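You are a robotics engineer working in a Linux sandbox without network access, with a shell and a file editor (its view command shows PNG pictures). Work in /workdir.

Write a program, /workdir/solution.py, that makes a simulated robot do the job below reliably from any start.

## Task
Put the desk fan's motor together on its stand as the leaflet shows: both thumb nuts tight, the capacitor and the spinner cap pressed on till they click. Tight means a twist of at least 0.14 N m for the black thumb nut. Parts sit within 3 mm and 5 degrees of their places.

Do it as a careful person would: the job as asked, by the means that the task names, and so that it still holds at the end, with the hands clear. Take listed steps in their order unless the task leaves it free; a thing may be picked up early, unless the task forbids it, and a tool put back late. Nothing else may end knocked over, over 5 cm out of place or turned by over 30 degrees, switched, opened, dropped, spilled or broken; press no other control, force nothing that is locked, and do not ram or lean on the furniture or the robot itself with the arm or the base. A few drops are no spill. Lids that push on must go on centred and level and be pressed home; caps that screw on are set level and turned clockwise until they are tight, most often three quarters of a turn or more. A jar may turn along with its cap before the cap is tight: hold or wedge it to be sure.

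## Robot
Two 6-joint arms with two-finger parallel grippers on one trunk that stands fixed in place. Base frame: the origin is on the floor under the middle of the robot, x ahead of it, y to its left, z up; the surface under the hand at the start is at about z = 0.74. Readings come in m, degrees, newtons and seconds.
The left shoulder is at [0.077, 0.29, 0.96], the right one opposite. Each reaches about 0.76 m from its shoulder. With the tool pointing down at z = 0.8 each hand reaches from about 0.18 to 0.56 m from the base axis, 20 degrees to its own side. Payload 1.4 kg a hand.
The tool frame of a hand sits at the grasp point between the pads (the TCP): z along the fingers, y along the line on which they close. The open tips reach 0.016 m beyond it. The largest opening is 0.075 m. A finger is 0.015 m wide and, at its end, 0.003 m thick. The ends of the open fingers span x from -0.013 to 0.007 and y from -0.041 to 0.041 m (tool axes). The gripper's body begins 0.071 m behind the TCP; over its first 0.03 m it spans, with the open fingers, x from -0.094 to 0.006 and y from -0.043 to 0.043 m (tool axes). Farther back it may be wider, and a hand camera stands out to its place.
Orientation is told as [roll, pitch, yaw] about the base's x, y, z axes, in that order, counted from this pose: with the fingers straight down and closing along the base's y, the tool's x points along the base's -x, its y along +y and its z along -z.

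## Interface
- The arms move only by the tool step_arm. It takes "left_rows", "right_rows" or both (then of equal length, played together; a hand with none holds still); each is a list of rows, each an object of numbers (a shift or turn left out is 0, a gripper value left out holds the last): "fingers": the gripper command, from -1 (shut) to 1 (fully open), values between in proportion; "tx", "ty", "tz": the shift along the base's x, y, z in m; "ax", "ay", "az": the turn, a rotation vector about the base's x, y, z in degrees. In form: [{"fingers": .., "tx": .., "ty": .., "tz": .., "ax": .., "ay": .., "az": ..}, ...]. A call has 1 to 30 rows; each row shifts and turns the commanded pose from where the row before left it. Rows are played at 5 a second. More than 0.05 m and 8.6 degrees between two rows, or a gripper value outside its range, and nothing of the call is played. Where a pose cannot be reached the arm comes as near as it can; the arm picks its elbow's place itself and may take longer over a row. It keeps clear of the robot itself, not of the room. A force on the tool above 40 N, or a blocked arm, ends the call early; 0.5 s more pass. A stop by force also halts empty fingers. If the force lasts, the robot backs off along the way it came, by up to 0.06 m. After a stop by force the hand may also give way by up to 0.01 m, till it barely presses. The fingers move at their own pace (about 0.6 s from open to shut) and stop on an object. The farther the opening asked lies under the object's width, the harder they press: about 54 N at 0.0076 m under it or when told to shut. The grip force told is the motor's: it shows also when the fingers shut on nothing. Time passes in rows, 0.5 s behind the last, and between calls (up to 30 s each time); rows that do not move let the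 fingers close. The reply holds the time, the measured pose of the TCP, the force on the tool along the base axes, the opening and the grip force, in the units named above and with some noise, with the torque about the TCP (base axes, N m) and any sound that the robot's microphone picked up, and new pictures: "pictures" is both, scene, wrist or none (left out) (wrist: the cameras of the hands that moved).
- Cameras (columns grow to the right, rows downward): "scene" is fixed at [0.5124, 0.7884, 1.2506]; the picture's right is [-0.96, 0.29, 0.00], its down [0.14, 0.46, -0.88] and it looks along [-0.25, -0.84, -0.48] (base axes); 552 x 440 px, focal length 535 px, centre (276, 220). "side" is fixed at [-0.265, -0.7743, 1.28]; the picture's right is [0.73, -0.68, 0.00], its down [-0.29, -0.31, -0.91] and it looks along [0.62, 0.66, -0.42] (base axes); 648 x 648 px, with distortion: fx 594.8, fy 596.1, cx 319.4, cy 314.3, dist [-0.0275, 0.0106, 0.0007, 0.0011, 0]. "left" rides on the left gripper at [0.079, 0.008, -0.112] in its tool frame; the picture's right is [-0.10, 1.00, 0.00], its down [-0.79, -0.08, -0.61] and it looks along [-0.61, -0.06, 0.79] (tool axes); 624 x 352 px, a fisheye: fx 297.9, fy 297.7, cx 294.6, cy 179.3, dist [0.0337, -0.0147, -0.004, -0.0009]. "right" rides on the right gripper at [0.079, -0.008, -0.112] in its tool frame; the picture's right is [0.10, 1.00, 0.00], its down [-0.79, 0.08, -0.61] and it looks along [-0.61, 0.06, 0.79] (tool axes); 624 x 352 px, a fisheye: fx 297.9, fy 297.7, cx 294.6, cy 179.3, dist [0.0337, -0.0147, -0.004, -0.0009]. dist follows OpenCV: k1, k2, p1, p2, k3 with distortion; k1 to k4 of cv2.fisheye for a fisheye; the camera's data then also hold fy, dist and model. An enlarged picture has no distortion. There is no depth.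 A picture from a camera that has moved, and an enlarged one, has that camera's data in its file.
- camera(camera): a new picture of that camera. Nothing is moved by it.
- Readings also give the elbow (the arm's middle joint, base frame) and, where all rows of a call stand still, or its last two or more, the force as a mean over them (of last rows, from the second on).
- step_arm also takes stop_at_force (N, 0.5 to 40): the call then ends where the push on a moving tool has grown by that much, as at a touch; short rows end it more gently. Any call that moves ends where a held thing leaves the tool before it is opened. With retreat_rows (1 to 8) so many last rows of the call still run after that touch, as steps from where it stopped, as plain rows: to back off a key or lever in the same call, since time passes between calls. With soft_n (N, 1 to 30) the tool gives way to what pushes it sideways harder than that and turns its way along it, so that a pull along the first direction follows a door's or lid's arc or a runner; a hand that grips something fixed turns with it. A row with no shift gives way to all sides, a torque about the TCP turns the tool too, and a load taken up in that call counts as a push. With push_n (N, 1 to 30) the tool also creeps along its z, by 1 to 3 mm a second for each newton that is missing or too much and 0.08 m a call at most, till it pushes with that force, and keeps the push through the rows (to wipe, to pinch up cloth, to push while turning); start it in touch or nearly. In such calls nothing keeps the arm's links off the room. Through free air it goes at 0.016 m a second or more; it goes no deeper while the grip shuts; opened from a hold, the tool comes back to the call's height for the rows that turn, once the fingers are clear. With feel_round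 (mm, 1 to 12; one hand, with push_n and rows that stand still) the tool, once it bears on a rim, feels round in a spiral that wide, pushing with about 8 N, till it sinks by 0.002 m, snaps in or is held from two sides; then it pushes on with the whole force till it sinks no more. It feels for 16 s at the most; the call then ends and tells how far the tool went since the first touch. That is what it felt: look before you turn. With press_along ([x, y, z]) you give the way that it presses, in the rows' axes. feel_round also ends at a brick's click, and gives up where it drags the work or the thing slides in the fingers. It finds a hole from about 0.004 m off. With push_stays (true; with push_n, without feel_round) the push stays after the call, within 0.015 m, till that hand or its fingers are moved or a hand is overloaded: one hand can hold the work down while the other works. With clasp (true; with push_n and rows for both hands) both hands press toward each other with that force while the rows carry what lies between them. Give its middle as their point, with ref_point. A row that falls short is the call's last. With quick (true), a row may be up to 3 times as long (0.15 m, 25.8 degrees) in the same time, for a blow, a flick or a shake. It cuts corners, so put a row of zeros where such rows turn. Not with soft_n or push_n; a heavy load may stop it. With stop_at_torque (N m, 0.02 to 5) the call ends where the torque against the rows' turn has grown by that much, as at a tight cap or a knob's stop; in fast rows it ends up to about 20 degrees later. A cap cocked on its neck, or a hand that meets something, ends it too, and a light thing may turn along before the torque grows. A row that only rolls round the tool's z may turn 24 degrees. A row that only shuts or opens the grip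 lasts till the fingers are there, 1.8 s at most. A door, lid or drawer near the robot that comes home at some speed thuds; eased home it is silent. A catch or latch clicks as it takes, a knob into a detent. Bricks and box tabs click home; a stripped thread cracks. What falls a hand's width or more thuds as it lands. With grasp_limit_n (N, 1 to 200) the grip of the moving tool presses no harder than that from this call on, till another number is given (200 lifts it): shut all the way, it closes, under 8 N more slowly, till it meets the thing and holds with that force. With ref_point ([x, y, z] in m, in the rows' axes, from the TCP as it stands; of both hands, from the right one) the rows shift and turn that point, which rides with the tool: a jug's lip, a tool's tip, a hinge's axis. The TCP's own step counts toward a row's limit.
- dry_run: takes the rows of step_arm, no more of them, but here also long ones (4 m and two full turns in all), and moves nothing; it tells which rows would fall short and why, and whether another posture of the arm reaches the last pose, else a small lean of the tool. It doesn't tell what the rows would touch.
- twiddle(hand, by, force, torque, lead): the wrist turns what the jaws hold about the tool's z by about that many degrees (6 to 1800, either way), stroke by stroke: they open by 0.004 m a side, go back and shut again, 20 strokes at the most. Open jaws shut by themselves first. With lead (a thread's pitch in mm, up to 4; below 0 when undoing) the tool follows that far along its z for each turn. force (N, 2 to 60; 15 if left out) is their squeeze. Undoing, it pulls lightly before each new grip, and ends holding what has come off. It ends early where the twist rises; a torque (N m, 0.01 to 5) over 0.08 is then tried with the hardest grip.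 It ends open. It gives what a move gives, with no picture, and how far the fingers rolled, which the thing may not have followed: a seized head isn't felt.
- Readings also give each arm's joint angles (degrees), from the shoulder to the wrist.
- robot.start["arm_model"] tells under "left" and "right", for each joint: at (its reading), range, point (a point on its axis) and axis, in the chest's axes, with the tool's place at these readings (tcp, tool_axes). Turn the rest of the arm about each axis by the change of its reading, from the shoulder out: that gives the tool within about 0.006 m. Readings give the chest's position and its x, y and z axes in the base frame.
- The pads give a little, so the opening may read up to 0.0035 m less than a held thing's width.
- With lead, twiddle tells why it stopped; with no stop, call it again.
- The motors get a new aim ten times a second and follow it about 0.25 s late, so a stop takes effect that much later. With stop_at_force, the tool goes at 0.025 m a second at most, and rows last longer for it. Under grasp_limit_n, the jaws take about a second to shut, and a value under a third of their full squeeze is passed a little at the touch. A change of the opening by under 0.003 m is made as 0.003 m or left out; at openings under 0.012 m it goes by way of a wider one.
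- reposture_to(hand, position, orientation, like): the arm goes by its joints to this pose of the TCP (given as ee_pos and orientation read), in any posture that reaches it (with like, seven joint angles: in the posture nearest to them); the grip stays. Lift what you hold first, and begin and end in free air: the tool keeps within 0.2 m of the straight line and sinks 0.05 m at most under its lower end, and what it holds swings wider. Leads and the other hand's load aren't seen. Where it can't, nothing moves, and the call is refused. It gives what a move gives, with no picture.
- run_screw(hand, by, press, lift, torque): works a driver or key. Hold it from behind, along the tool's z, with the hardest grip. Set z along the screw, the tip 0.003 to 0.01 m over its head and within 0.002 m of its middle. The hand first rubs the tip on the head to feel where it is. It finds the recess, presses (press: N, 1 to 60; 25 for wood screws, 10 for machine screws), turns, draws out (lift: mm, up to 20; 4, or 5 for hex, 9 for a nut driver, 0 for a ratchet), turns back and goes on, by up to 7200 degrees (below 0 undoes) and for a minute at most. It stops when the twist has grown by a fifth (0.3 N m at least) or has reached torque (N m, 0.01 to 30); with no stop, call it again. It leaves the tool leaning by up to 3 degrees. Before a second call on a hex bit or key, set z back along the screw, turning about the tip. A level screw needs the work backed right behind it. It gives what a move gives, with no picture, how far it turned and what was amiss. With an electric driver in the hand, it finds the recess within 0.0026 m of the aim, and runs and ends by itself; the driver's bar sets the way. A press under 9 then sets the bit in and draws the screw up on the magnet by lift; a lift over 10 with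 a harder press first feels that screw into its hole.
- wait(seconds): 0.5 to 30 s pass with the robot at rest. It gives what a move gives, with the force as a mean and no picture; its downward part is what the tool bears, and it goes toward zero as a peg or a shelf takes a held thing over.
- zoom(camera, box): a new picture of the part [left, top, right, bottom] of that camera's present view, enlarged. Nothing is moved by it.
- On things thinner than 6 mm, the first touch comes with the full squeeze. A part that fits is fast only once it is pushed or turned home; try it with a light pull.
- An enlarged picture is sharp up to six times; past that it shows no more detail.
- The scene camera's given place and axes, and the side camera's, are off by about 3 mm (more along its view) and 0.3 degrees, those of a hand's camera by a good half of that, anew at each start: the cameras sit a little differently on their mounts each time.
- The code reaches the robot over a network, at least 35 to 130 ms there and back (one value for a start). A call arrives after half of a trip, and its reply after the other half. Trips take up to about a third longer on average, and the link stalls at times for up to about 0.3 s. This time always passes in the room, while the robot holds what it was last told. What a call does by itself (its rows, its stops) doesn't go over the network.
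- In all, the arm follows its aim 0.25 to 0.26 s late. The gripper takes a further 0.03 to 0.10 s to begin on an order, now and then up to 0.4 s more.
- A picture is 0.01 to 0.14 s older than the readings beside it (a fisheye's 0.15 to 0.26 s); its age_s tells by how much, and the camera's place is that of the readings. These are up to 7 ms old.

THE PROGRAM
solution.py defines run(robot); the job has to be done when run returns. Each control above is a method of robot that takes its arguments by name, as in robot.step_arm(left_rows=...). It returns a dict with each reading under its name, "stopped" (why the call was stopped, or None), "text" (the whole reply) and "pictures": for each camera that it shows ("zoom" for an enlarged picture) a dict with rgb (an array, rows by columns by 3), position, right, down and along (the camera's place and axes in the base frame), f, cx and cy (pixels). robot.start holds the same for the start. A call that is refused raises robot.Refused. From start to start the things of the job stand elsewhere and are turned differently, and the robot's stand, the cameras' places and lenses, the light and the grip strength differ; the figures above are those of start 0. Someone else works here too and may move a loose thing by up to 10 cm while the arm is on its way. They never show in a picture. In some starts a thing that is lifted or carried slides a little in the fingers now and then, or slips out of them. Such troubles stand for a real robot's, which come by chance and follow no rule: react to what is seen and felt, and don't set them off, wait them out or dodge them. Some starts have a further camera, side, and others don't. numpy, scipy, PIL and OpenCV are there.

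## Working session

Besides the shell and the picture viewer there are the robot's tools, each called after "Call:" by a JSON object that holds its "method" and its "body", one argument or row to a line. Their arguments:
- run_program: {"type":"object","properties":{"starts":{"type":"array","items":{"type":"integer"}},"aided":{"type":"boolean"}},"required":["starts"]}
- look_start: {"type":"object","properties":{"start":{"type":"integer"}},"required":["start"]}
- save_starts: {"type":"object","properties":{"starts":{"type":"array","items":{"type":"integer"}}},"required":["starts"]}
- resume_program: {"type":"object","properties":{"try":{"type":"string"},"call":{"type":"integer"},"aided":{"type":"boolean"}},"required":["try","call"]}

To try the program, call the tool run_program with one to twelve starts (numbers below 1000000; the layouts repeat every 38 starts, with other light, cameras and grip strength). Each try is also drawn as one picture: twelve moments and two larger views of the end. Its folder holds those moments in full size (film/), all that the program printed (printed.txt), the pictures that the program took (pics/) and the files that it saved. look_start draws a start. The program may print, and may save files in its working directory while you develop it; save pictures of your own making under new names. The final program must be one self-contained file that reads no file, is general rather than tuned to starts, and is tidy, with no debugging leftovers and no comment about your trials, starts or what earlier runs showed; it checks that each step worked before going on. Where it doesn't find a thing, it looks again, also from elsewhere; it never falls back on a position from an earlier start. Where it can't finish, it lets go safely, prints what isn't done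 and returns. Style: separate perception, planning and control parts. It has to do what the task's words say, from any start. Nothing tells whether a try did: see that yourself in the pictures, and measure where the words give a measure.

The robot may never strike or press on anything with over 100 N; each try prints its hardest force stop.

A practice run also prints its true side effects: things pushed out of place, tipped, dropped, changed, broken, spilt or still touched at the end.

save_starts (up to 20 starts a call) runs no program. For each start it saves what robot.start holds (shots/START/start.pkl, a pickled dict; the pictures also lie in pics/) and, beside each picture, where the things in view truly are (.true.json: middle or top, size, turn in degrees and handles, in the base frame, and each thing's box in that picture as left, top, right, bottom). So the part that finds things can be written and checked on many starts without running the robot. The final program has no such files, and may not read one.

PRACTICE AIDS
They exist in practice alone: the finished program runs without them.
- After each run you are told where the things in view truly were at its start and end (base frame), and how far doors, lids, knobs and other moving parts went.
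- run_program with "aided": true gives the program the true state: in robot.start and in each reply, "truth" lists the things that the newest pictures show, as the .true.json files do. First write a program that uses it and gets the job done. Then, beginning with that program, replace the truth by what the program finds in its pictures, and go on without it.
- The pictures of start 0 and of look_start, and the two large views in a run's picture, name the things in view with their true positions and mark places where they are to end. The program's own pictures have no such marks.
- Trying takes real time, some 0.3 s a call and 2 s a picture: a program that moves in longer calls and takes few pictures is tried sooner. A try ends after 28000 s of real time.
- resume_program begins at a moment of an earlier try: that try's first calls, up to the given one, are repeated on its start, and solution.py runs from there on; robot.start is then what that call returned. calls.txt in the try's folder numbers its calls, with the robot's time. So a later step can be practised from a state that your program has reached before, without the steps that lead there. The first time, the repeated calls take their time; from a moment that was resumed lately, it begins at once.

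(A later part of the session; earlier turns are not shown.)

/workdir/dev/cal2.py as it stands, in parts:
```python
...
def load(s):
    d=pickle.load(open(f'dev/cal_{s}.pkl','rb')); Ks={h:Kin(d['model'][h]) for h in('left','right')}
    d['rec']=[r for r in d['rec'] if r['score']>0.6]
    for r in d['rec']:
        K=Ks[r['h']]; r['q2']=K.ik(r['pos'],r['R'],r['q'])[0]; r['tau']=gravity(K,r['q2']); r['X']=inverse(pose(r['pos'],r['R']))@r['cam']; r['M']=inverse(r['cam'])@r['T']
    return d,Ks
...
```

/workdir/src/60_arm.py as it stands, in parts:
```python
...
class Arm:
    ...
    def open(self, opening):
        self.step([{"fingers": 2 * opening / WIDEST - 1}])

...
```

```bash
cd /workdir && cat src/50_plan.py src/60_arm.py src/70_job.py
```

```text
# ======================================================================================
# Planning
# ======================================================================================

PAD_SPOTS = ((1, 10, 0.0), (1, 7, 0.1), (1, 12.5, 0.4), (3.7, 13, 1.2), (-2.5, 13, 1.2))
WIDEST = 0.075
APPROACH = 30 * MM
TRAVEL_MARGIN = 20 * MM


def gaps(poses, bodies, obstacles, most):
    """For each tool pose: how far, up to most, the bodies on the tool are from the table and the obstacles."""
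    least = np.full(len(poses), most)
    for shape, local in bodies:
        T = poses @ local
        corners = carry(T, shape.hull)
        low, high = corners.min(1), corners.max(1)
        least = np.minimum(least, low[:, 2] - TABLE)
        for other, U, other_low, other_high in obstacles:
            near = np.flatnonzero(np.all((low < other_high + most) & (high > other_low - most), axis=1))
            relative = inverse(U) @ T[near]
            for solid, probes, X in ((other, shape.probes, relative), (shape, other.probes, inverse(relative))):
                if len(near):
                    distances = solid.distance(carry(X, probes).reshape(-1, 3), most)
                    least[near] = np.minimum(least[near], distances.reshape(len(near), -1).min(1))
    return least


def boxed(bodies):
    """Obstacles, each with the box around it."""
    return [(shape, T, carry(T, shape.hull).min(0), carry(T, shape.hull).max(0)) for shape, T in bodies]


def bare_hand(gap):
    return [(hand_shape(gap), np.eye(4)), (CAMERA_BODY, np.eye(4))]


def backed_off(T, distance):
    return shifted(T, -distance * T[..., :3, 2])


def raised(T, heights):
    return shifted(T, np.multiply.outer(heights, UP))


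def steepness(T):
    """Degrees between the fingers and straight down."""
    return np.degrees(np.arccos(np.clip(-T[..., 2, 2], -1, 1)))


@functools.lru_cache(maxsize=None)
def grasps_of(kind):
    """The tool's poses in a thing's frame that grip it, with their widths and how poor they are."""
    leans = np.arange(-180, 180, 5)
    ways = [(tool_rotation(a, leans), kind.widths[int(a % 180 == 0)], kind.holds, 0.0)
            for a in range(0, 360, 90 if kind.fold else 15)]
    if kind.tumbles:
        ways += [(about((1, 0, 0), a) @ tool_rotation(0, leans), kind.widths[2], kind.shape.centre[2:], 2.0)
                 for a in (90, -90)]
    holds, widths, costs = [], [], []
    for rotations, width, heights, way_cost in ways:
        for (rank, height), (x, z, spot_cost) in itertools.product(enumerate(heights), PAD_SPOTS):
            holds.append(pose(height * UP - rotations @ np.array([x, 0, z]) * MM, rotations))
            widths.append(np.full(len(leans), width))
            costs.append(np.full(len(leans), way_cost + spot_cost + 0.3 * rank))
    holds, widths, costs = np.concatenate(holds), np.concatenate(widths), np.concatenate(costs)
    if kind.two_way:
        return np.concatenate([holds, kind.flip @ holds]), np.tile(widths, 2), np.tile(costs, 2)
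    return holds, widths, costs


def levelled(thing):
    """The thing's pose; if it is round, spun so that its y is level."""
    T = thing.pose
    if thing.kind.fold:
        return T
    return pose(T[:3, 3], swing(UP, T[:3, 2]) @ yawed(heading(T[:3, 2])))


class Reach:
    """A pose of the tool, with the opening that the fingers have there when they don't grip."""

    def __init__(self, T, width, opening, cost):
        self.pose, self.width, self.opening, self.cost = T, width, opening, cost


class Planner:
    def __init__(self, world):
        self.world = world
        self.random = np.random.default_rng(0)

    def obstacles(self, *left_out):
        held = [hand.load for hand in self.world.hands]
        return boxed(self.world.bodies(*left_out, *held) + self.world.fixtures)

    def strain(self, hand, poses):
        """The cost of tool poses for the arm: infinite out of reach."""
        q = hand.model.solve(poses)
        slack = hand.chain.slack(q)
        with np.errstate(invalid="ignore"):
            cost = (np.maximum(12 - slack, 0) / 5) ** 2 + (q[..., 5] / 2.5) ** 2
        return np.where(slack > 2.5, cost, np.inf)

    # ---- paths

    def _lifted(self, hand, q, height):
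        """A posture with the tool turned as at q but at this height, as little nearer to the base as need be."""
        T = hand.model.forward(q)
        inward = unit((hand.base - T[:3, 3]) * (1, 1, 0))
        options = hand.model.solve(shifted(T, max(height - T[2, 3], 0) * UP + np.outer(np.arange(0, 0.2, 0.01), inward)))
        options = options[hand.chain.slack(options) > 3]
        return options[0] if len(options) else q

    def _detours(self, hand, start, goal):
        yield []
        for height in (0.83, 0.87, 0.91, 0.95):
            first, last = self._lifted(hand, start, height), self._lifted(hand, goal, height)
            yield [first, last]
            yield [first, np.r_[last[:5], first[5]], last]
            yield [first, np.r_[first[:5], last[5]], last]
        for _ in range(40):
            height = self.random.uniform(0.85, 0.97)
            first, last = self._lifted(hand, start, height), self._lifted(hand, goal, height)
            between = (first + last) / 2 + self.random.normal(size=6) * np.radians([10, 15, 15, 20, 10, 40])
            if hand.chain.slack(between) > 3:
                yield [first, between, last]

    def route(self, hand, goal, gap):
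        """Postures that lead clear of everything to the goal, and the room at each; None if there are none."""
        bodies = bare_hand(gap) + ([(hand.load.shape, hand.load.local)] if hand.load else [])
        obstacles = self.obstacles() + boxed([b for other in self.world.hands if other is not hand for b in other.bodies()])
        best, best_spare = None, -0.4 * TRAVEL_MARGIN
        for vias in self._detours(hand, hand.q, goal):
            stops = [hand.q] + vias + [goal]
            legs = [np.linspace(a, b, 2 + int(np.abs(b - a).max() / np.radians(2.5)))[1:] for a, b in zip(stops, stops[1:])]
            path = np.vstack([hand.q] + legs)
            poses = hand.model.forward(path)
            room = gaps(poses, bodies, obstacles, 1.5 * TRAVEL_MARGIN)
            tips = carry(poses, [(0, 0, 0), (0.05, 0, 0)])
            way = np.r_[0, np.cumsum(np.linalg.norm(np.diff(tips, axis=0), axis=2).max(1))]
            ends = np.minimum(room[[0, -1]], 0.6 * room[[0, -1]])
            needed = np.minimum(np.minimum(ends[0] + 0.15 * way, ends[1] + 0.15 * (way[-1] - way)), TRAVEL_MARGIN)
            spare = (room - needed).min()
            if spare >= -1e-6:
                return path, room
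            if spare > best_spare and np.all(room > 0.5 * needed):
                best, best_spare = (path, room), spare
        return best

    # ---- grasps

    def picks(self, hand, thing, onward, wanted=6):
        """The best way to take the thing. onward(hold, width) is the cost of going on with it, or None."""
        T = levelled(thing)
        holds, widths, costs = grasps_of(thing.kind)
        poses = T @ holds
        usable = np.flatnonzero((steepness(poses) < 56) & (np.abs(poses[:, 2, 1]) < 0.4))
        holds, widths, poses = holds[usable], widths[usable], poses[usable]
        costs = costs[usable] + (steepness(poses) / 25) ** 2 + (poses[:, 2, 1] / 0.2) ** 2
        costs += np.maximum(self.strain(hand, poses), 0.5 * self.strain(hand, backed_off(poses, APPROACH)))
        obstacles, itself = self.obstacles(thing), boxed([(thing.shape, thing.pose)])
        known, best, tried = {}, None, 0
        for k in np.argsort(costs)[:np.isfinite(costs).sum()]:
            if best and (costs[k] > best.cost or tried >= wanted):
                break
            if carry(poses[k], hand_shape(widths[k]).hull)[:, 2].min() < TABLE + 1.5 * MM:
                continue
            load = inverse(holds[k])
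            key = (load[:3, 0 if thing.kind.fold else 2:] * (1000, 1000, 1e4, 1e4)[0 if thing.kind.fold else 2:]).round()
            key = tuple(key.ravel() + 0.0)
            if key in known and known[key] is None:
                continue
            for extra in (12 * MM, 7 * MM):
                opening = min(widths[k] + extra, WIDEST)
                way = backed_off(poses[k], np.array([[0], [0.3], [1]]) * APPROACH)
                room = gaps(way[:1], bare_hand(opening), obstacles, 6 * MM).min()
                if room > 1.5 * MM:
                    break
            if room < 1.5 * MM:
                continue
            if key not in known:
                known[key] = onward(load, widths[k])
            if known[key] is None:
                continue
            room = min(room, gaps(way, bare_hand(opening), obstacles + itself, 6 * MM).min())
            if room < 1.5 * MM:
                continue
            tried += 1
            cost = costs[k] + known[key].cost + 3 * (1 - room / (6 * MM)) ** 2 + (extra < 12 * MM)
            if best is None or cost < best.cost:
                best = Reach(poses[k], widths[k], opening, cost)
        return best

    def _best_release(self, hand, poses, costs, heights, width, obstacles, load=()):
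        """Of these tool poses, reached from above over these heights, the best to let go at."""
        costs = costs + (steepness(poses) / 25) ** 2
        costs = costs + np.max([self.strain(hand, raised(poses, height)) for height in heights], axis=0)
        opening, best = min(width + 6 * MM, WIDEST), None
        for k in np.argsort(costs)[:min(np.isfinite(costs).sum(), 40)]:
            if best and costs[k] > best.cost:
                break
            room = gaps(poses[k:k + 1], bare_hand(opening), obstacles, 6 * MM).min()
            if room > 1.2 * MM:
                room = min(room, gaps(raised(poses[k], heights), bare_hand(opening), obstacles, 6 * MM).min())
                room = min(room, gaps(raised(poses[k], heights[1:]), load, obstacles, 6 * MM).min())
            cost = costs[k] + 3 * (1 - room / (6 * MM)) ** 2
            if room > 1.2 * MM and (best is None or cost < best.cost):
                best = Reach(poses[k], width, opening, cost)
        return best

    def seating(self, hand, thing, seat, load, width, steepest=40, short=0.0):
        """The best tool pose that puts a thing, held at load in the tool's frame, on its seat."""
        poses = self.world.stand.pose @ seat @ thing.kind.alike @ inverse(load)
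        poses = poses[steepness(poses) < steepest]
        heights = np.linspace(short, thing.kind.mouth + 12 * MM, 4)
        if len(poses) == 0:
            return None
        best = self._best_release(hand, raised(poses, short), np.zeros(len(poses)), heights - short, width,
                                  self.obstacles(thing))
        return best and Reach(raised(best.pose, -short), width, best.opening, best.cost)
# ======================================================================================
# Control
# ======================================================================================

STICKING = np.radians([0.19, 0.56, 0.33, 0.12, 0.26, 0.2])
HAIR = np.radians(0.06)
LONGEST_ROW, WIDEST_TURN = 0.045, np.radians(7.8)


class Blocked(Exception):
    """An arm could not go where it was sent."""


class Arm:
    """Moves one arm. Its joints stick, so the aim is kept ahead of each joint by what it sticks."""

    def __init__(self, robot, hand, planner):
        self.robot, self.hand, self.planner = robot, hand, planner
        self.aim = hand.q.copy()
        self.force = np.zeros(3)
        self.reply = None

    def take(self, reply, passed=()):
        """Takes in the readings of a reply; passed are the postures on the way there."""
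        hand = self.hand
        q = hand.chain.solve(read_pose(reply, hand.side))
        for motion in np.diff([hand.q, *passed, q], axis=0):
            hand.model.follow(motion)
        hand.q, hand.gap = q, reply[hand.side + "_finger_gap"]
        self.force, self.reply = np.array(reply[hand.side + "_force"]), reply
        return reply

    def _rows(self, aims):
        poses = self.hand.chain.forward(np.vstack([self.aim, *aims]))
        rows = []
        for twist in map(twist_between, poses, poses[1:]):
            count = 1 + int(max(np.linalg.norm(twist[:3]) / 0.049, np.linalg.norm(twist[3:]) / np.radians(8.5)))
            values = np.r_[twist[:3], np.degrees(twist[3:])] / count
            rows += [dict(zip(("tx", "ty", "tz", "ax", "ay", "az"), values.tolist())) for _ in range(count)]
        return rows

    def step(self, rows, passed=(), **options):
        return self.take(self.robot.step_arm(**{self.hand.side + "_rows": rows}, **options), passed)

    def _leading(self, postures):
        """The aims that bring the joints to these postures one after the other."""
        model, at, way = self.hand.model, self.hand.q, np.zeros(6)
        aims = []
        for q in postures:
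            moves = np.abs(q - at) > HAIR
            way, at = np.where(moves, np.sign(q - at), way), np.where(moves, q, at)
            aim = q + way * STICKING
            aim[0] += abs(way[0]) * (way[0] * model.BACKLASH - model.trail)
            aims.append(aim)
        return aims

    def play(self, postures, opening=None, **options):
        """Goes through the postures, one a row. Tells whether it came to the end."""
        aims = self._leading(postures)
        rows = self._rows(aims) + [{}]
        if opening is not None:
            rows[0]["fingers"] = 2 * opening / WIDEST - 1
        for first in range(0, len(rows), 30):
            passed = postures[first:first + 30][:-2] if len(postures) > 4 else ()
            reply = self.step(rows[first:first + 30], passed, **options)
            if reply["stopped"] or "out of reach" in reply["text"]:
                self.aim = self.hand.q.copy()
                return False
        self.aim = aims[-1]
        return True

    def line(self, T, step=10 * MM):
        """The postures along the straight line to a pose of the tool."""
        start = self.hand.pose
        twist = twist_between(start, T)
        count = 1 + int(max(np.linalg.norm(twist[:3]) / step, np.linalg.norm(twist[3:]) / np.radians(4)))
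        postures = self.hand.model.solve(np.array([nudged(start, twist * k / count) for k in range(1, count + 1)]))
        if np.any(self.hand.chain.slack(postures) < 0):
            raise Blocked("out of reach")
        return postures

    def glide(self, T, step=10 * MM, **options):
        return self.play(self.line(T, step), **options)

    def settle(self, T, tolerance=0.5 * MM, point=(0, 0, 0.01), tries=4):
        """Corrects until the point (in the tool's frame) is where the pose T would have it."""
        for _ in range(tries):
            if np.linalg.norm(carry(self.hand.pose, point) - carry(T, point)) < tolerance:
                break
            if not self.glide(T):
                raise Blocked("stopped")

    def travel(self, T, opening=None):
        """Goes to a pose of the tool on a way that is clear of everything."""
        hand = self.hand
        goal = hand.model.solve(T)
        route = hand.chain.slack(goal) > 0 and self.planner.route(hand, goal, max(hand.gap, opening or 0))
        if not route:
            raise Blocked("no clear way")
        path, room = route
        poses = hand.chain.forward(path)
        twists = np.array(list(map(twist_between, poses, poses[1:])))
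        pace = np.clip(0.2 + room[1:] / (1.5 * TRAVEL_MARGIN), 0.25, 1)
        rows = np.maximum(np.linalg.norm(twists[:, :3], axis=1) / LONGEST_ROW,
                          np.linalg.norm(twists[:, 3:], axis=1) / WIDEST_TURN) / pace
        clock = np.r_[0, np.cumsum(rows + 1e-6)]
        ticks = np.linspace(0, max(clock[-1] - 0.3, 0), 1 + int(np.ceil(clock[-1])))[1:].tolist() + [clock[-1]]
        if not self.play(np.array([np.interp(ticks, clock, joint) for joint in path.T]).T, opening):
            raise Blocked("stopped")

    def relax(self):
        """Takes the aim back to where the arm is, so that it presses on nothing."""
        rows, self.aim = self._rows([self.hand.q]), self.hand.q
        self.step(rows)

    def open(self, opening):
        self.step([{"fingers": 2 * opening / WIDEST - 1}])

    def shut(self, newtons):
        self.step([{"fingers": -1.0}], grasp_limit_n=newtons)
# ======================================================================================
# The job
# ======================================================================================

class Setback(Exception):
    """A step has not worked out and has to be begun anew."""


class Job:
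    def __init__(self, robot):
        self.robot = robot
        self.world = World(robot.start)
        self.eyes = Eyes(robot, self.world)
        self.planner = Planner(self.world)
        self.arms = [Arm(robot, hand, self.planner) for hand in self.world.hands]
        self.parked = set()

    def use(self, arm):
        """Gets the other arm out of the way."""
        self.parked.discard(arm)
        for other in set(self.arms) - self.parked - {arm}:
            side = np.sign(other.hand.base[1])
            other.travel(pose((0.27, 0.44 * side, 0.97), tool_rotation(20 * side)))
            self.parked.add(other)

    def rest_flat(self, thing):
        """Takes in that a thing stands flat on the table or a board, if it looks so."""
        T = thing.pose
        levels = [level for level in (TABLE, BOARD_TOP) if abs(T[2, 3] - level) < 2.5 * MM]
        if levels and tilt_of(T) < 2.5:
            flat = pose((*T[:2, 3], levels[0]), swing(T[:3, 2], UP) @ T[:3, :3])
            self.world.observe(thing, ROOM, flat, np.linalg.inv(doubt_of((1, 1, 0.3 * MM), 0.2, 1000)))

    def take(self, arm, thing, onward, newtons):
        hand = arm.hand
        for _ in range(3):
            grasp = self.planner.picks(hand, thing, onward)
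            if grasp is None:
                raise Setback("no grasp")
            hold = inverse(thing.pose) @ grasp.pose
            arm.travel(backed_off(grasp.pose, APPROACH), grasp.opening)
            if not self.eyes.measure(hand, thing):
                raise Setback("not there")
            self.rest_flat(thing)
            change = twist_between(grasp.pose, thing.pose @ hold)
            if np.linalg.norm(change[:3]) < 4 * MM and np.linalg.norm(change[3:]) < np.radians(3):
                break
        T = thing.pose @ hold
        arm.glide(backed_off(T, 0.6 * APPROACH))
        arm.glide(T, 6 * MM)
        arm.settle(T, 0.8 * MM)
        arm.shut(newtons)
        if not grasp.width - 5 * MM < hand.gap < grasp.width + 2 * MM:
            raise Setback("missed")
        T, pad = thing.pose, carry(hand.pose, (0, 0, 10 * MM))
        across = hand.pose[:3, 1]
        T = pose(pad, swing(T[:3, :3] @ hold[:3, 1], across)) @ pose(-pad) @ T
        T = shifted(T, across * ((pad - carry(T, thing.shape.centre * UP)) @ across))
        self.world.place(thing, hand, T, doubt_of((1.2 * MM, 0.5 * MM, 1.0 * MM), (1.5, 3), 1.5, hand.pose[:3, :3]))
        hand.load = thing
        return grasp

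    def let_go(self, arm, parent, opening):
        hand, thing = arm.hand, arm.hand.load
        T = thing.pose
        arm.open(opening)
        hand.load = None
        self.world.place(thing, parent, T, doubt_of(1.0 * MM, 1.5))
```

```bash
cd /workdir && cat dev/harness.py dev/ins.py dev/x3.py dev/x4.py
```

```text
# ---------------- development harness ----------------
import os, pickle, time, traceback, sys
np.set_printoptions(precision=2, suppress=True, linewidth=220)
SC = np.r_[[1000] * 3, [57.3] * 3]
NAMES = {STAND: 'blue motor stand', SMALL_BOARD: 'small fan parts board', LARGE_BOARD: 'large fan parts board', BUSH: 'bronze bush', STATOR: 'wound stator', ROTOR: 'rotor with its shaft', COLLAR: 'red fibre collar', SHELL: 'front motor shell', NUT: 'black thumb nut', CAPACITOR: 'yellow run capacitor', BLADE: 'teal fan blade', CAP: 'white spinner cap'}
class Dev:
    n = 0; pics = 0; log = None; t0 = time.time(); truth = []; sim = 0
def say(*a):
    if Dev.log is None: Dev.log = open('dev.txt', 'w')
    print('[%d %.0f]' % (Dev.n, Dev.sim), *a, file=Dev.log, flush=True)
class Logged:
    def __init__(s, robot): s._r = robot; s.start = robot.start; s.Refused = robot.Refused; Dev.truth = robot.start.get('truth', [])
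    def __getattr__(s, name):
        def call(**kw):
            Dev.n += 1
            rep = getattr(s._r, name)(**kw)
            if rep.get('truth'): Dev.truth = rep['truth']
            if 'time_s' in rep:
                Dev.sim = rep['time_s']
                h = 'left' if 'left_rows' in kw or kw.get('hand') == 'left' else 'right'
                std = ('time_s', 'left_', 'right_', 'chest', 'left joints', 'right joints', 'truth')
                ex = [l[:260] for l in rep['text'].split('\n') if l and not l.startswith(std)]
                rows = kw.get(h + '_rows', [])
                say('  ', name[:4], h[0], len(rows), {k: v for k, v in kw.items() if 'rows' not in k} or '', np.round(np.array(rep[h + '_ee_pos']) * 1000, 1), 'F', rep[h + '_force'], 'M', rep[h + '_moment'], 'g %.1f' % (rep[h + '_finger_gap'] * 1000), rep['stopped'] or '', ex or '')
            return rep
        return call
def overlay(pic, shape, T, others, name, k=1):
    im = pic.rgb.copy(); o = Outline(pic, shape, T, others, most=1500)
    if len(o.index):
        for u, q in zip(o.pixels, o.support()):
            cv2.circle(im, tuple(int(x) for x in u * 16), 9, (0, 255, 0) if q > 0.4 else (255, 0, 255), -1, cv2.LINE_AA, 4)
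    Dev.pics += 1; os.makedirs('ov', exist_ok=True)
    cv2.putText(im, '%d %s' % (Dev.n, name), (4, 18), 0, 0.6, (255, 255, 0), 2)
    cv2.imwrite('ov/%03d_%03d.jpg' % (Dev.n, Dev.pics), im[..., ::-1])
_match = Eyes.match
def match(self, picture, thing):
    t = time.process_time(); fit = _match(self, picture, thing)
    say('match', thing.kind.name, 'score %.2f share %.2f' % (fit.score, fit.share), 'inn', twist_between(thing.pose, fit.pose) * SC, 'sd', np.sqrt(np.diag(self.world.doubt(thing, picture.hand))) * SC, 't %.1f' % (time.process_time() - t))
    overlay(picture, thing.shape, fit.pose, self.world.bodies(thing), '%s %.2f' % (thing.kind.name, fit.score))
    return fit
Eyes.match = match
_identify = Eyes.identify
def identify(self, picture, thing, *a, **k):
    t = time.process_time(); fits = _identify(self, picture, thing, *a, **k)
    say('identify', thing.kind.name, [('%.2f' % f.score, round(tilt_of(f.pose))) for f in fits], 't %.1f' % (time.process_time() - t))
    if fits: overlay(picture, thing.shape, fits[0].pose, self.world.bodies(thing), 'id %s %.2f' % (thing.kind.name, fits[0].score))
    return fits
Eyes.identify = identify
_glide = Arm.glide
def glide(self, T, *a, **k):
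    e0 = twist_between(self.hand.pose, T); q0 = self.hand.q; ok = _glide(self, T, *a, **k)
    say('     glide', e0[:3] * 1000, '->', twist_between(T, self.hand.pose) * SC, 'dq', np.degrees(self.hand.q - q0), 'lag', np.degrees(self.aim - self.hand.q))
    return ok
Arm.glide = glide
def truths(kind): return [t for t in Dev.truth if t['name'] == NAMES[kind]]
def tell_truth(*kinds):
    for kind in kinds:
        for t in truths(kind): say('TRUE', kind.name, t['centre'], 'yaw', t.get('yaw'), 'tilt', t.get('tilt'), t['foot_top_z'])
def snapshot(job, name):
    w = job.world; items = [ROOM] + w.hands + w.things
    d = dict(n=Dev.n, P=w.covariance, parked=[a in job.parked for a in job.arms], fixtures=[(s.corners, T) for s, T in w.fixtures[1:]], extra=getattr(job, 'extra', None),
             start={k: v for k, v in Dev.start.items()},
             hands=[dict(errors=h.model.errors, trail=h.model.trail, mount=h.mount, q=h.q, gap=h.gap, qs=h.q_when_seen, load=h.load and items.index(h.load), aim=a.aim) for h, a in zip(w.hands, job.arms)],
             things=[(items.index(t.parent), t.local) for t in w.things])
    pickle.dump(d, open('ck_%s.pkl' % name, 'wb')); say('CHECKPOINT', name, 'call', Dev.n)
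def begin(robot, ck=None):
    robot = Logged(robot)
    if ck is None:
        Dev.start = robot.start; return Job(robot)
    d = pickle.load(open(ck, 'rb')); Dev.start = robot.start = d['start']; Dev.n = d['n']; job = Job(robot); w = job.world; items = [ROOM] + w.hands + w.things
    w.covariance = d['P']; job.parked = {a for a, p in zip(job.arms, d['parked']) if p}; job.extra = d['extra']
    w.fixtures[1:] = [(Shape([Solid(c / MM, weight=0, spacing=10)], 10 * MM), T) for c, T in d['fixtures']]
    for h, a, x in zip(w.hands, job.arms, d['hands']):
        h.model.errors, h.model.trail, h.mount, h.q, h.gap, h.q_when_seen, a.aim = x['errors'], x['trail'], x['mount'], x['q'], x['gap'], x['qs'], x['aim']
        h.load = x['load'] and items[x['load']]
    for t, (p, local) in zip(w.things, d['things']): t.parent, t.local = items[p], local
    return job
def aided_survey(job):
    w, e = job.world, job.eyes
    for kind in NAMES:
        for th, t in zip(w.of_kind(kind), truths(kind)):
            R = yawed(t.get('yaw', 0) + (90 if 'board' in kind.name else 0)); T = pose(np.array(t['centre']) - R @ kind.shape.centre, R); flat = 'board' in kind.name or kind is STAND
            if flat: T[2, 3] = TABLE
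            w.place(th, ROOM, T, doubt_of((.004, .004, .0001), .02, 2) if flat else doubt_of(.003, 8, 5))
    x = w.boards[0].pose[0, 3]
    w.fixtures.append((Shape([Solid([(x * 1000 + a, y, z) for a, z in ((165, 740), (165, 860), (330, 1020), (450, 1020), (450, 740)) for y in (-500, 500)], weight=0, spacing=10)], 10 * MM), np.eye(4)))
    for arm in job.arms:
        h = arm.hand; old = h.mount; f = e.calibrate(h); say('mount', f.score, twist_between(old, h.mount) * SC)
    for arm in job.arms[::-1]:
        h = arm.hand; side = np.sign(h.base[1]); job.use(arm)
        for yaw, lean, at in ((-25, -5, (0.30, 0.12, 0.96)), (30, 5, (0.36, 0.2, 0.94))):
            arm.travel(pose((at[0] + (x - 0.36) / 2, at[1] * side, at[2]), tool_rotation(yaw * side, lean)))
            p = e.wide(h)
            for th in (w.stand, w.boards[int(side < 0)]): e.measure(h, th, p)
            e.measure(h, w.stand)
def aided_identify(job, arm, thing):
    h = arm.hand; c = thing.centre; out = unit((c - h.base) * (1, 1, 0)); job.use(arm)
    T = pose(c - 0.03 * out + UP * 0.11, tool_rotation(heading(out), 10))
    for back in np.arange(0, 0.2, 0.01):
        if np.isfinite(job.planner.strain(h, shifted(T, -back * out))): break
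    arm.travel(shifted(T, -back * out))
    p = job.eyes.zoom(h, [c], thing.shape.radius + 8 * MM); f = job.eyes.identify(p, thing, c, 6 * MM)[0]
    job.world.place(thing, ROOM, f.pose, doubt_of(10 * MM, 20)); job.eyes.accept(p, thing, f); job.rest_flat(thing)
    say('identified', thing.kind.name, thing.centre * 1000, tilt_of(thing.pose)); tell_truth(thing.kind)
def guarded(body):
    def run(robot):
        try: body(robot)
        except Exception: say(traceback.format_exc()); print(traceback.format_exc()[-900:])
        print('calls', Dev.n, 'sim', Dev.sim, 'real %.0f cpu %.0f' % (time.time() - Dev.t0, time.process_time()))
    return run
def offset(job, thing, seat):
    T = inverse(job.world.stand.pose @ seat) @ thing.pose
    if T[2, 2] < 0: T = T @ thing.kind.flip
    return T
def tell(job, thing, seat, tag):
    T = offset(job, thing, seat); say('OFFSET', tag, T[:3, 3] * 1000, 'tilt %.2f spin %.2f' % (tilt_of(T), wrap(heading(T[:3, 0]), 360 / (thing.kind.fold or 1))))
def fetch(job, arm, thing, seat, newtons=30, short=0.0, steepest=40):
    w, e, P, h = job.world, job.eyes, job.planner, arm.hand
    aided_identify(job, arm, thing)
    g = job.take(arm, thing, lambda load, width: P.seating(h, thing, seat, load, width, steepest, short), newtons)
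    say('grasp', thing.kind.name, g.cost, steepness(g.pose), thing.local[:3, 3] * 1000)
    arm.glide(raised(h.pose, 40 * MM)); e.measure(h, thing)
    r = P.seating(h, thing, seat, thing.local, g.width, steepest, short)
    alike = inverse(w.stand.pose @ seat) @ r.pose @ thing.local
    goal = lambda height: raised(w.stand.pose @ seat @ alike, height) @ inverse(thing.local)
    arm.travel(goal(thing.kind.mouth + 14 * MM)); e.measure(h, w.stand); e.measure(h, thing); tell(job, thing, seat, 'hover')
    arm.glide(goal(thing.kind.mouth + 3 * MM), 4 * MM); arm.settle(goal(thing.kind.mouth + 3 * MM), 0.9 * MM, thing.local[:3, 3]); tell(job, thing, seat, 'believed')
    e.measure(h, w.stand); e.measure(h, thing); tell(job, thing, seat, 'seen')
    return goal, r
def lower(job, arm, thing, seat, goal, heights):
    for z in heights:
        arm.glide(goal(z * MM), 2.5 * MM); tell(job, thing, seat, 'down to %s' % z)
        if offset(job, thing, seat)[2, 3] > (z + 2.5) * MM: return False
    return True
def feel(job, arm, thing, seat, n=8, width=4):
    arm.step([{}] * 5, push_n=n, feel_round=width, press_along=[0, 0, -1]); arm.aim = arm.hand.q; tell(job, thing, seat, 'felt')
def release(job, arm, thing, seat, r):
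    w, e, h = job.world, job.eyes, arm.hand
    T = offset(job, thing, seat); job.let_go(arm, w.stand, r.opening)
    w.place(thing, w.stand, w.stand.pose @ seat @ pose(rotation=yawed(heading(T[:3, 0]))), doubt_of((.0007, .0007, .0015), 1.5))
    arm.glide(raised(h.pose, 35 * MM)); e.measure(h, w.stand); e.measure(h, thing); tell(job, thing, seat, 'released'); tell_truth(thing.kind, STAND)
    arm.glide(raised(h.pose, 20 * MM))
def offset(job, thing, seat):
    T = inverse(job.world.stand.pose @ seat) @ thing.pose
    if T[2, 2] < 0: T = T @ thing.kind.flip
    return T
def tell(job, thing, seat, tag):
    T = offset(job, thing, seat); say('OFFSET', tag, T[:3, 3] * 1000, 'tilt %.2f spin %.2f' % (tilt_of(T), wrap(heading(T[:3, 0]), 360 / (thing.kind.fold or 1))))
def fetch(job, arm, thing, seat, newtons=30, short=0.0, steepest=40):
    w, e, P, h = job.world, job.eyes, job.planner, arm.hand
    aided_identify(job, arm, thing)
    g = job.take(arm, thing, lambda load, width: P.seating(h, thing, seat, load, width, steepest, short), newtons)
    say('grasp', thing.kind.name, g.cost, steepness(g.pose), thing.local[:3, 3] * 1000)
    arm.glide(raised(h.pose, 40 * MM)); e.measure(h, thing)
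    r = P.seating(h, thing, seat, thing.local, g.width, steepest, short)
    alike = inverse(w.stand.pose @ seat) @ r.pose @ thing.local
    goal = lambda height: raised(w.stand.pose @ seat @ alike, height) @ inverse(thing.local)
    arm.travel(goal(thing.kind.mouth + 14 * MM)); e.measure(h, w.stand); e.measure(h, thing); tell(job, thing, seat, 'hover')
    arm.glide(goal(thing.kind.mouth + 3 * MM), 4 * MM); arm.settle(goal(thing.kind.mouth + 3 * MM), 0.9 * MM, thing.local[:3, 3]); tell(job, thing, seat, 'believed')
    e.measure(h, w.stand); e.measure(h, thing); tell(job, thing, seat, 'seen')
    return goal, r
def lower(job, arm, thing, seat, goal, heights):
    for z in heights:
        arm.glide(goal(z * MM), 2.5 * MM); tell(job, thing, seat, 'down to %s' % z)
        if offset(job, thing, seat)[2, 3] > (z + 2.5) * MM: return False
    return True
def feel(job, arm, thing, seat, n=8, width=4):
    arm.step([{}] * 5, push_n=n, feel_round=width, press_along=[0, 0, -1]); arm.aim = arm.hand.q; tell(job, thing, seat, 'felt')
def release(job, arm, thing, seat, r):
    w, e, h = job.world, job.eyes, arm.hand
    T = offset(job, thing, seat); job.let_go(arm, w.stand, r.opening)
    w.place(thing, w.stand, w.stand.pose @ seat @ pose(rotation=yawed(heading(T[:3, 0]))), doubt_of((.0007, .0007, .0015), 1.5))
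    arm.glide(raised(h.pose, 35 * MM)); e.measure(h, w.stand); e.measure(h, thing); tell(job, thing, seat, 'released'); tell_truth(thing.kind, STAND)
    arm.glide(raised(h.pose, 20 * MM))
@guarded
def run(robot):
    job = begin(robot, '/workdir/runs/008_start0/ck_moved.pkl'); w, e, P = job.world, job.eyes, job.planner; L, R = job.arms
    for arm, kind, short, hs in ((L, BUSH, 0, (4, 0)), (R, STATOR, 0, (44, 30, 10, 0)), (L, ROTOR, 0, (26, 18, 10, 0)), (L, COLLAR, 0.012, (64, 40, 28, 12)), (R, SHELL, 0, (48, 34, 24, 12, 0))):
        th = w.of_kind(kind)[0]; seat = kind.seats[0]
        goal, r = fetch(job, arm, th, seat, 30, short); snapshot(job, 'over_' + kind.name)
        for z in hs:
            if not lower(job, arm, th, seat, goal, [z]): feel(job, arm, th, seat)
        e.measure(arm.hand, w.stand); e.measure(arm.hand, th); tell(job, th, seat, 'seen')
        release(job, arm, th, seat, r); snapshot(job, 'after_' + kind.name)
@guarded
def run(robot):
    job = begin(robot); w, e, P = job.world, job.eyes, job.planner; L, R = job.arms
    old = [h.mount for h in w.hands]; cal = Eyes.calibrate
    def calibrate(self, hand):
        cal(self, hand); hand.mount = hand.told_mount; p = self.wide(hand); p.blockers = []
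        fit = fit_edges([p], hand_shape(hand.gap), hand.pose, 5 * MM, (hand.pose, np.linalg.inv(doubt_of(2 * MM, 0.15)))); hand.mount = inverse(fit.pose) @ p.pose; return fit
    Eyes.calibrate = calibrate
    aided_survey(job); rec = []; rng = np.random.default_rng(1)
    def keep(p): return dict(rgb=p.rgb, pose=e.aligned(p).pose, focal=p.focal, centre=p.centre, tool=p.hand.pose, gap=p.hand.gap)
    for th in w.parts:
        if th.kind.tumbles and truths(th.kind)[0]['tilt'] > 2 and th.kind is not NUT: continue
        arm = job.arms[int(th.centre[1] < 0)]; h = arm.hand; job.use(arm); c = th.centre; out = heading(c - h.base); board = w.boards[job.arms.index(arm)]
        for dist, yaw, lean in ((0.11, 0, 10), (0.05, 50, 5), (0.04, -50, 15)):
            T = backed_off(pose(c + UP * th.shape.radius * (th.kind is ROTOR), tool_rotation(out + yaw, lean)), dist)
            if not np.isfinite(P.strain(h, T)) or gaps(T[None], bare_hand(h.gap), P.obstacles(), 0.02)[0] < 0.01: continue
            try: arm.travel(T)
            except Blocked: continue
            p = e.wide(h); e.measure(h, board, p); e.measure(h, w.stand, p)
            p = e.zoom(h, [c], th.shape.radius + 6 * MM); f = e.identify(p, th, c, 8 * MM)[0]
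            rec.append(dict(kind=th.kind.name, fit=f.pose, score=f.score, pic=keep(p), truth=min(truths(th.kind), key=lambda t: np.linalg.norm(t['centre'] - c))))
            say('REC', th.kind.name, f.pose[:3, 3] * 1000, tilt_of(f.pose), rec[-1]['truth']['centre'], rec[-1]['truth']['foot_top_z'])
    pickle.dump(rec, open('rec.pkl', 'wb'))
    for arm in job.arms:
        h = arm.hand; job.use(arm); board = w.boards[job.arms.index(arm)]
        spots = [carry(board.pose, (x, y, 0.008)) for x in np.arange(-.08, .01, .01) for y in np.arange(-.04, .05, .01)]
        spots = [pose(c + UP * 0.03, tool_rotation(0)) for c in spots]; room = gaps(np.array(spots), bare_hand(0.01), P.obstacles(board), 0.05); T = spots[int(np.argmax(room))]
        arm.travel(raised(T, 0.02), 0.02); arm.open(0.0); p = e.wide(h); e.measure(h, board, p); e.measure(h, w.stand, p); arm.glide(raised(T, -0.006))
        for k in range(7):
            arm.step([{'tz': -0.003}, {}, {}]); say('TOUCH', carry(h.pose, (0.001, 0, 0.016)) * 1000)
        arm.step([{'tz': 0.021}]); arm.glide(raised(T, 0.03))
        for g in (0.02, 0.04, 0.075):
            arm.open(g); e.zoom(h, carry(h.pose, [(0.007, s * (g / 2 + .005), z) for s in (1, -1) for z in (0.016, 0)]), 8 * MM)
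```

View /workdir/start0/pics/000_scene.png

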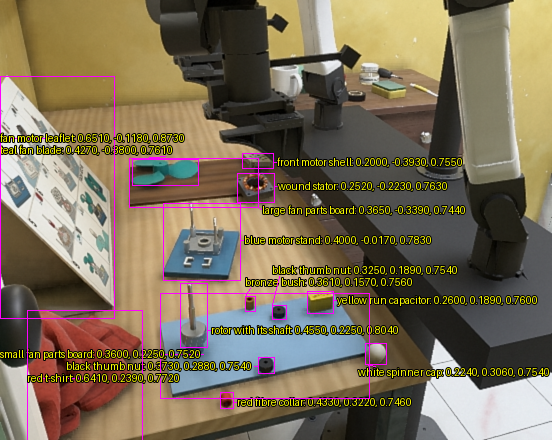

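```bash
cd /workdir && cat dev/ba.py dev/t_show.py dev/t_scale.py dev/lib.py dev/x1.py dev/x2.py dev/t_plan.py dev/t_reach.py dev/mont.py; python3 -c "
import json
d=json.load(open('shots/0/pics/000_left.true.json')) if __import__('os').path.exists('shots/0/pics/000_left.true.json') else None
print(json.dumps(d)[:3000])"; ls shots/0/pics
```

```text
from lib import *
def ba(build,par,pics,Ts,free,iters=6,width=(3,2,1.2,0.8,0.8,0.8),others=None):
    """build(par)->Shape ; numeric derivative of the outline through nearest edge points"""
    from scipy.spatial import cKDTree
    par=dict(par); Ts=list(Ts)
    for it in range(iters):
        sh=build(par); alt={}
        for n in free:
            p2=dict(par); p2[n]+=0.05; alt[n]=build(p2)
        D={}
        for n,s2 in alt.items():
            tr=cKDTree(np.c_[s2.points*1000,0.3*(s2.first+s2.second)])
            d,j=tr.query(np.c_[sh.points*1000,0.3*(sh.first+sh.second)])
            dv=s2.points[j]-sh.points; dv-=sh.tangents*np.sum(dv*sh.tangents,1)[:,None]
            dv[np.linalg.norm(dv,axis=1)>0.00012]=0
            D[n]=dv/0.05
        N=len(free)+6*len(pics); terms=[]; w=width[min(it,len(width)-1)]
        for i,(p,T) in enumerate(zip(pics,Ts)):
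            o=Outline(p,sh,T,others[i] if others else (),most=5000); sl=o.slopes()
            J=np.zeros((len(sl),N)); J[:,len(free)+6*i:len(free)+6*i+6]=np.c_[sl,np.cross(o.points-T[:3,3],sl)]*0.001
            for k,n in enumerate(free): J[:,k]=np.sum(sl*(D[n][o.index]@T[:3,:3].T),1)
            terms.append((J,o.weights,*o.matches(2.5*w)))
        x=np.zeros(N)
        for _ in range(12):
            H=np.eye(N)*1e-3;g=np.zeros(N); H[:len(free),:len(free)]+=np.eye(len(free))*0.3
            for J,wt,off,st in terms:
                odds=st*np.exp(-0.5*((off-(J@x)[:,None])/w)**2); odds*=(wt/(12*w*w)/(odds.sum(1)+0.15))[:,None]
                H+=J.T@(J*odds.sum(1)[:,None]); g+=J.T@(odds*off).sum(1)
            x=np.linalg.solve(H,g)
        for k,n in enumerate(free): par[n]+=x[k]
        Ts=[nudged(T,0.001*x[len(free)+6*i:len(free)+6*i+6]) for i,T in enumerate(Ts)]
    sd=np.sqrt(np.diag(np.linalg.inv(H)))
    print(' '.join(f'{n}={par[n]:.2f}({sd[k]:.2f})' for k,n in enumerate(free)))
    return par,Ts
from lib import *
KN={k.name:k for k in KINDS}
def recpic(d):
    p=Picture(dict(rgb=d['rgb'],right=d['pose'][:3,0],down=d['pose'][:3,1],along=d['pose'][:3,2],position=d['pose'][:3,3],f=d['focal'][0],fy=d['focal'][1],cx=d['centre'][0]+.5,cy=d['centre'][1]+.5))
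    p.blockers=[(hand_shape(d['gap']),d['tool'])]; return p
REC=[r for s in (0,6,12) for r in pickle.load(open(f'/workdir/runs/011_start{s}/rec.pkl','rb'))]
if __name__=='__main__':
    out=[]
    for n,c in (('fan blade',3),('spinner cap',3),('rotor',3)):
        out+=[draw(recpic(r['pic']),[(KN[n].shape,r['fit'])],2,30) for r in REC if r['kind']==n and r['score']>.5][:c]
    mont(out,'v/a.png',3,560)
from lib import *
KN={k.name:k for k in KINDS}; np.set_printoptions(precision=1)
R=[]
for s in (0,6,12):
    for r in pickle.load(open(f'runs/011_start{s}/rec.pkl','rb')):
        k=KN[r['kind']]; eye=r['pic']['pose'][:3,3]; T=r['fit']; t=r['truth']
        zs=carry(T,k.shape.hull)[:,2]; low=zs.min(); lev=t['foot_top_z'][0]
        sc=(eye[2]-lev)/(eye[2]-low); 
        R.append((k.name,s,round(r['score'],2),round(np.linalg.norm(eye-T[:3,3])*1000),round(tilt_of(T),1),t['tilt'],round((low-lev)*1000,1),round((sc-1)*100,1)))
for r in sorted(R,key=lambda r:r[0]):
    if r[2]>0.45: print(*r)
import glob,json,os,sys,pickle
import numpy as np, cv2
from PIL import Image
np.set_printoptions(precision=4,suppress=True,linewidth=200)
for f in sorted(glob.glob('/workdir/src/*.py')): exec(compile(open(f).read(),f,'exec'),globals())
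sys.path.insert(0,'/workdir/dev')
from mont import mont
def loadpic(f):
    f=f.replace('.png','')
    d=json.load(open(f+'.json')); d['rgb']=np.array(Image.open(f+'.png').convert('RGB')); p=Picture(d); p.name=f; return p
def draw(pic,items,k=1,crop=None):
    im=cv2.resize(pic.rgb,None,fx=k,fy=k,interpolation=cv2.INTER_CUBIC); allp=[]
    for shape,T,*oth in items:
        o=Outline(pic,shape,T,oth[0] if oth else (),most=5000)
        if len(o.index)==0: continue
        s=o.support(); allp.append(o.pixels)
        for u,q in zip(o.pixels,s):
            cv2.circle(im,tuple(int(x) for x in ((u+0.5)*k-0.5)*16),10,(0,255,0) if q>0.4 else (255,0,255),-1,cv2.LINE_AA,4)
    if crop and allp:
        a=np.vstack(allp)*k; c=(a.min(0)+a.max(0))/2; w=int((a.max(0)-a.min(0)).max()/2+crop)
        im=cv2.getRectSubPix(im,(2*w,2*w),tuple(float(x) for x in c.round()+0.5))
    return im
@guarded
def run(robot):
    job = begin(robot); w, e, P = job.world, job.eyes, job.planner; L, R = job.arms
    aided_survey(job); snapshot(job, 'survey')
    st = w.stand; job.use(L)
    grasp = job.take(L, st, lambda load, width: Reach(None, 0, 0, 0), 200)
    say('grasp', grasp.cost, steepness(grasp.pose)); L.step([{}, {}, {}])
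    T0 = L.hand.pose
    for k in range(4):
        L.glide(raised(L.hand.pose, 4 * MM)); L.step([{}, {}, {}], pictures='scene' if k == 3 else 'none'); tell_truth(STAND)
    e.measure(L.hand, st); e.measure(L.hand, w.boards[0], e.wide(L.hand))
    say('stand at', st.pose[:3, 3], tilt_of(st.pose))
    goal = pose((0.345, 0.02, TABLE + 8 * MM), yawed(heading(st.pose[:3, 0]) + 45))
    L.glide(goal @ inverse(st.local)); L.settle(goal @ inverse(st.local))
    L.glide(raised(goal, -9 * MM) @ inverse(st.local), 2 * MM); L.step([{}, {}, {}])
    job.let_go(L, ROOM, grasp.opening); T = st.pose
    w.place(st, ROOM, pose((*T[:2, 3], TABLE), yawed(heading(T[:3, 0]))), doubt_of((.003, .003, .0001), .02, 2))
    L.glide(raised(L.hand.pose, 40 * MM)); e.measure(L.hand, st)
    L.glide(raised(L.hand.pose, 60 * MM)); e.measure(L.hand, st); tell_truth(STAND); say(st.centre, heading(st.pose[:3, 0]))
    snapshot(job, 'moved')
    rng = np.random.default_rng(0)
    for k in range(10):
        T = shifted(L.hand.pose, rng.normal(size=3) * 2 * MM); say('target', k); L.settle(T, 0.2 * MM, tries=4)
@guarded
def run(robot):
    job = begin(robot, '/workdir/runs/008_start0/ck_moved.pkl'); w, e, P = job.world, job.eyes, job.planner; L, R = job.arms
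    out = []
    def go(tag, rows):
        r = L.step(rows); out.append((tag, rows, L.hand.q, r['left_ee_pos'], r['left_orientation'], r['left_joint angles'], r['time_s']))
    for k in range(3): go('zero', [{}])
    for k in range(8): go('tiny', [{'tz': 1e-6}])
    for k in range(16): go('az+', [{'az': 0.06}])
    for k in range(16): go('z-', [{'tz': -0.0004}])
    for k in range(14): go('x+', [{'tx': 0.0004}])
    for k in range(14): go('x-', [{'tx': -0.0004}] )
    for k in range(8): go('x-4', [{'tx': -0.0001}] * 4)
    for k in range(8): go('y', [{'ty': 0.005 * (-1) ** k}])
    for k in range(8): go('y5', [{'ty': 0.001 * (-1) ** k}] * 5)
    pickle.dump(out, open('out.pkl', 'wb'))
from lib import *
from t_reach import truth
import time
NAMES={STAND:'blue motor stand',SMALL_BOARD:'small fan parts board',LARGE_BOARD:'large fan parts board',BUSH:'bronze bush',STATOR:'wound stator',ROTOR:'rotor with its shaft',COLLAR:'red fibre collar',SHELL:'front motor shell',NUT:'black thumb nut',CAPACITOR:'yellow run capacitor',BLADE:'teal fan blade',CAP:'white spinner cap'}
def setup(s):
    st=pickle.load(open(f'/workdir/shots/{s}/start.pkl','rb')); w=World(st); g=truth(s)
    for kind,n in NAMES.items():
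        for th,t in zip(w.of_kind(kind),g(n)):
            R=yawed(t.get('yaw',0)+(90 if 'board' in n else 0)); c=np.array(t['centre'])
            T=pose(c-R@kind.shape.centre,R)
            if 'board' in n or kind is STAND: T[2,3]=TABLE
            w.place(th,ROOM,T,doubt_of(.001,1))
    return w
if __name__=='__main__':
    print({k.name:len(k.shape.probes) for k in NAMES},len(hand_shape(.02).probes),len(hand_shape(.02).hull),{k.name:len(k.shape.hull) for k in NAMES})
    w=setup(0); P=Planner(w)
    for th in w.parts:
        h=w.hands[int(th.centre[1]<0)]; t=time.time(); seat=th.kind.seats[0]
        r=P.picks(h,th,lambda load,width:P.seating(h,th,seat,load,width))
        print(th.kind.name,round(time.time()-t,2),r and (round(r.cost,2),steepness(r.pose).round(),r.opening,(inverse(r.pose)@th.pose)[:3,3]*1000))
        if r:
            t=time.time(); ro=P.route(h,h.model.solve(backed_off(r.pose,APPROACH)),r.opening); print('   route',ro and (len(ro[0]),ro[1].min()),round(time.time()-t,2))
from lib import *
def truth(s):
    T={}
    for f in sorted(glob.glob(f'/workdir/shots/{s}/pics/*.true.json')):
        j=json.load(open(f)); j=[v for v in j.values() if isinstance(v,list) and v and isinstance(v[0],dict)][0]
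        for t in j: T[(t['name'],tuple(t['centre']))]=t
    return lambda n:[t for (k,_),t in T.items() if k==n]
if __name__=='__main__':
  for s in range(0,38,2):
    g=truth(s); st=g('blue motor stand')[0]; o=np.array(st['centre'])-yawed(st['yaw'])@[0.0125,0,0]
    print(s,o[:2].round(2),*[(g(n)[0]['centre'],g(n)[0].get('yaw')) if g(n) else None for n in('small fan parts board','large fan parts board','fan motor leaflet','red t-shirt')])
  for n in('small fan parts board','large fan parts board','fan motor leaflet','red t-shirt','rotor with its shaft'): print(g(n)[0])
import sys
from PIL import Image, ImageDraw
def mont(files,out,cols,w=None,labels=None):
    ims=[Image.open(f).convert('RGB') if isinstance(f,str) else (f if isinstance(f,Image.Image) else Image.fromarray(f)) for f in files]
    if w: ims=[i.resize((w,int(i.height*w/i.width)),Image.LANCZOS) for i in ims]
    W=max(i.width for i in ims);H=max(i.height for i in ims)
    rows=(len(ims)+cols-1)//cols
    M=Image.new('RGB',(W*cols,H*rows))
    d=ImageDraw.Draw(M)
    for k,i in enumerate(ims):
        M.paste(i,((k%cols)*W,(k//cols)*H))
        l=labels[k] if labels else (files[k].split('/')[-1] if isinstance(files[k],str) else str(k))
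        d.rectangle([(k%cols)*W,(k//cols)*H,(k%cols)*W+6*len(l)+4,(k//cols)*H+12],fill=(0,0,0))
        d.text(((k%cols)*W+2,(k//cols)*H),l,fill=(255,255,0))
    M.save(out)
if __name__=='__main__':
    mont(sys.argv[4:],sys.argv[1],int(sys.argv[2]),int(sys.argv[3]) or None)
{"time_s": 0.0, "things": [{"name": "blue motor stand", "centre": [0.4, -0.017, 0.783], "size": [0.145, 0.11, 0.086], "yaw": 69.0, "tilt": 0, "foot_top_z": [0.74, 0.826], "box": [121, 92, 229, 190]}, {"name": "bronze bush", "centre": [0.361, 0.157, 0.756], "size": [0.014, 0.014, 0.016], "yaw": 90.0, "tilt": 0, "foot_top_z": [0.748, 0.764], "box": [289, 97, 301, 112]}, {"name": "wound stator", "centre": [0.252, -0.223, 0.763], "size": [0.062, 0.062, 0.034], "yaw": 100.0, "tilt": 15, "foot_top_z": [0.737, 0.79], "box": [-5, 45, 58, 115]}, {"name": "rotor with its shaft", "centre": [0.455, 0.225, 0.804], "size": [0.034, 0.034, 0.105], "yaw": -90.0, "tilt": 0, "foot_top_z": [0.752, 0.857], "box": [339, 158, 369, 215]}, {"name": "red fibre collar", "centre": [0.433, 0.322, 0.746], "size": [0.014, 0.014, 0.011], "yaw": -2.0, "tilt": 90, "foot_top_z": [0.737, 0.756], "box": [408, 138, 420, 148]}, {"name": "front motor shell", "centre": [0.2, -0.393, 0.755], "size": [0.062, 0.062, 0.021], "yaw": -174.0, "tilt": 9, "foot_top_z": [0.74, 0.77], "box": [-40, 46, -8, 104]}, {"name": "teal fan blade", "centre": [0.427, -0.38, 0.761], "size": [0.153, 0.158, 0.026], "yaw": 163.0, "tilt": 0, "foot_top_z": [0.748, 0.774], "box": [-9, 146, 49, 221]}, {"name": "black thumb nut", "centre": [0.373, 0.288, 0.754], "size": [0.02, 0.02, 0.013], "yaw": 81.0, "tilt": 0, "foot_top_z": [0.748, 0.761], "box": [389, 97, 406, 115]}, {"name": "black thumb nut", "centre": [0.325, 0.189, 0.754], "size": [0.02, 0.02, 0.013], "yaw": -90.0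, "tilt": 0, "foot_top_z": [0.748, 0.761], "box": [311, 65, 329, 84]}, {"name": "yellow run capacitor", "centre": [0.26, 0.189, 0.76], "size": [0.014, 0.036, 0.025], "yaw": -90.0, "tilt": 0, "foot_top_z": [0.748, 0.773], "box": [308, 3, 325, 37]}, {"name": "white spinner cap", "centre": [0.224, 0.306, 0.754], "size": [0.024, 0.024, 0.021], "yaw": 163.0, "tilt": 27, "foot_top_z": [0.738, 0.771], "box": [398, -24, 427, 2]}, {"name": "small fan parts board", "centre": [0.36, 0.225, 0.752], "size": [0.14, 0.27, 0.024], "yaw": -90.0, "tilt": 0, "foot_top_z": [0.74, 0.764], "box": [281, -19, 418, 189]}, {"name": "large fan parts board", "centre": [0.365, -0.339, 0.744], "size": [0.2, 0.29, 0.008], "yaw": -94.0, "tilt": 0, "foot_top_z": [0.74, 0.748], "box": [-39, 45, 96, 222]}, {"name": "fan motor leaflet", "centre": [0.651, -0.118, 0.873], "size": [0.42, 0.193, 0.265], "yaw": -91.0, "tilt": 0, "foot_top_z": [0.74, 1.005], "box": [24, 210, 282, 426]}, {"name": "red t-shirt", "centre": [0.641, 0.239, 0.772], "corners": [[0.523, 0.192, 0.748], [0.597, 0.14, 0.742], [0.741, 0.31, 0.743], [0.692, 0.34, 0.744]], "top_z": 0.851, "own_corners": [[0.637, 0.318, 0.741], [0.645, 0.246, 0.741], [0.543, 0.19, 0.741], [0.718, 0.294, 0.741]], "lies_open": 0.2, "neck": [0.619, 0.155, 0.745], "box": [297, 201, 383, 275]}, {"name": "steel test chassis", "centre": [0.53, 0.1, 1.391], "size": [0.3, 0.15, 0.062], "yaw": -90.0, "tilt": 0, "foot_top_z": [1.36, 1.422]}]}
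000_left.json
000_left.png
000_left.true.json
000_right.json
000_right.png
000_right.true.json
000_scene.json
000_scene.png
000_scene.true.json
000_side.json
000_side.png
000_side.true.json
```

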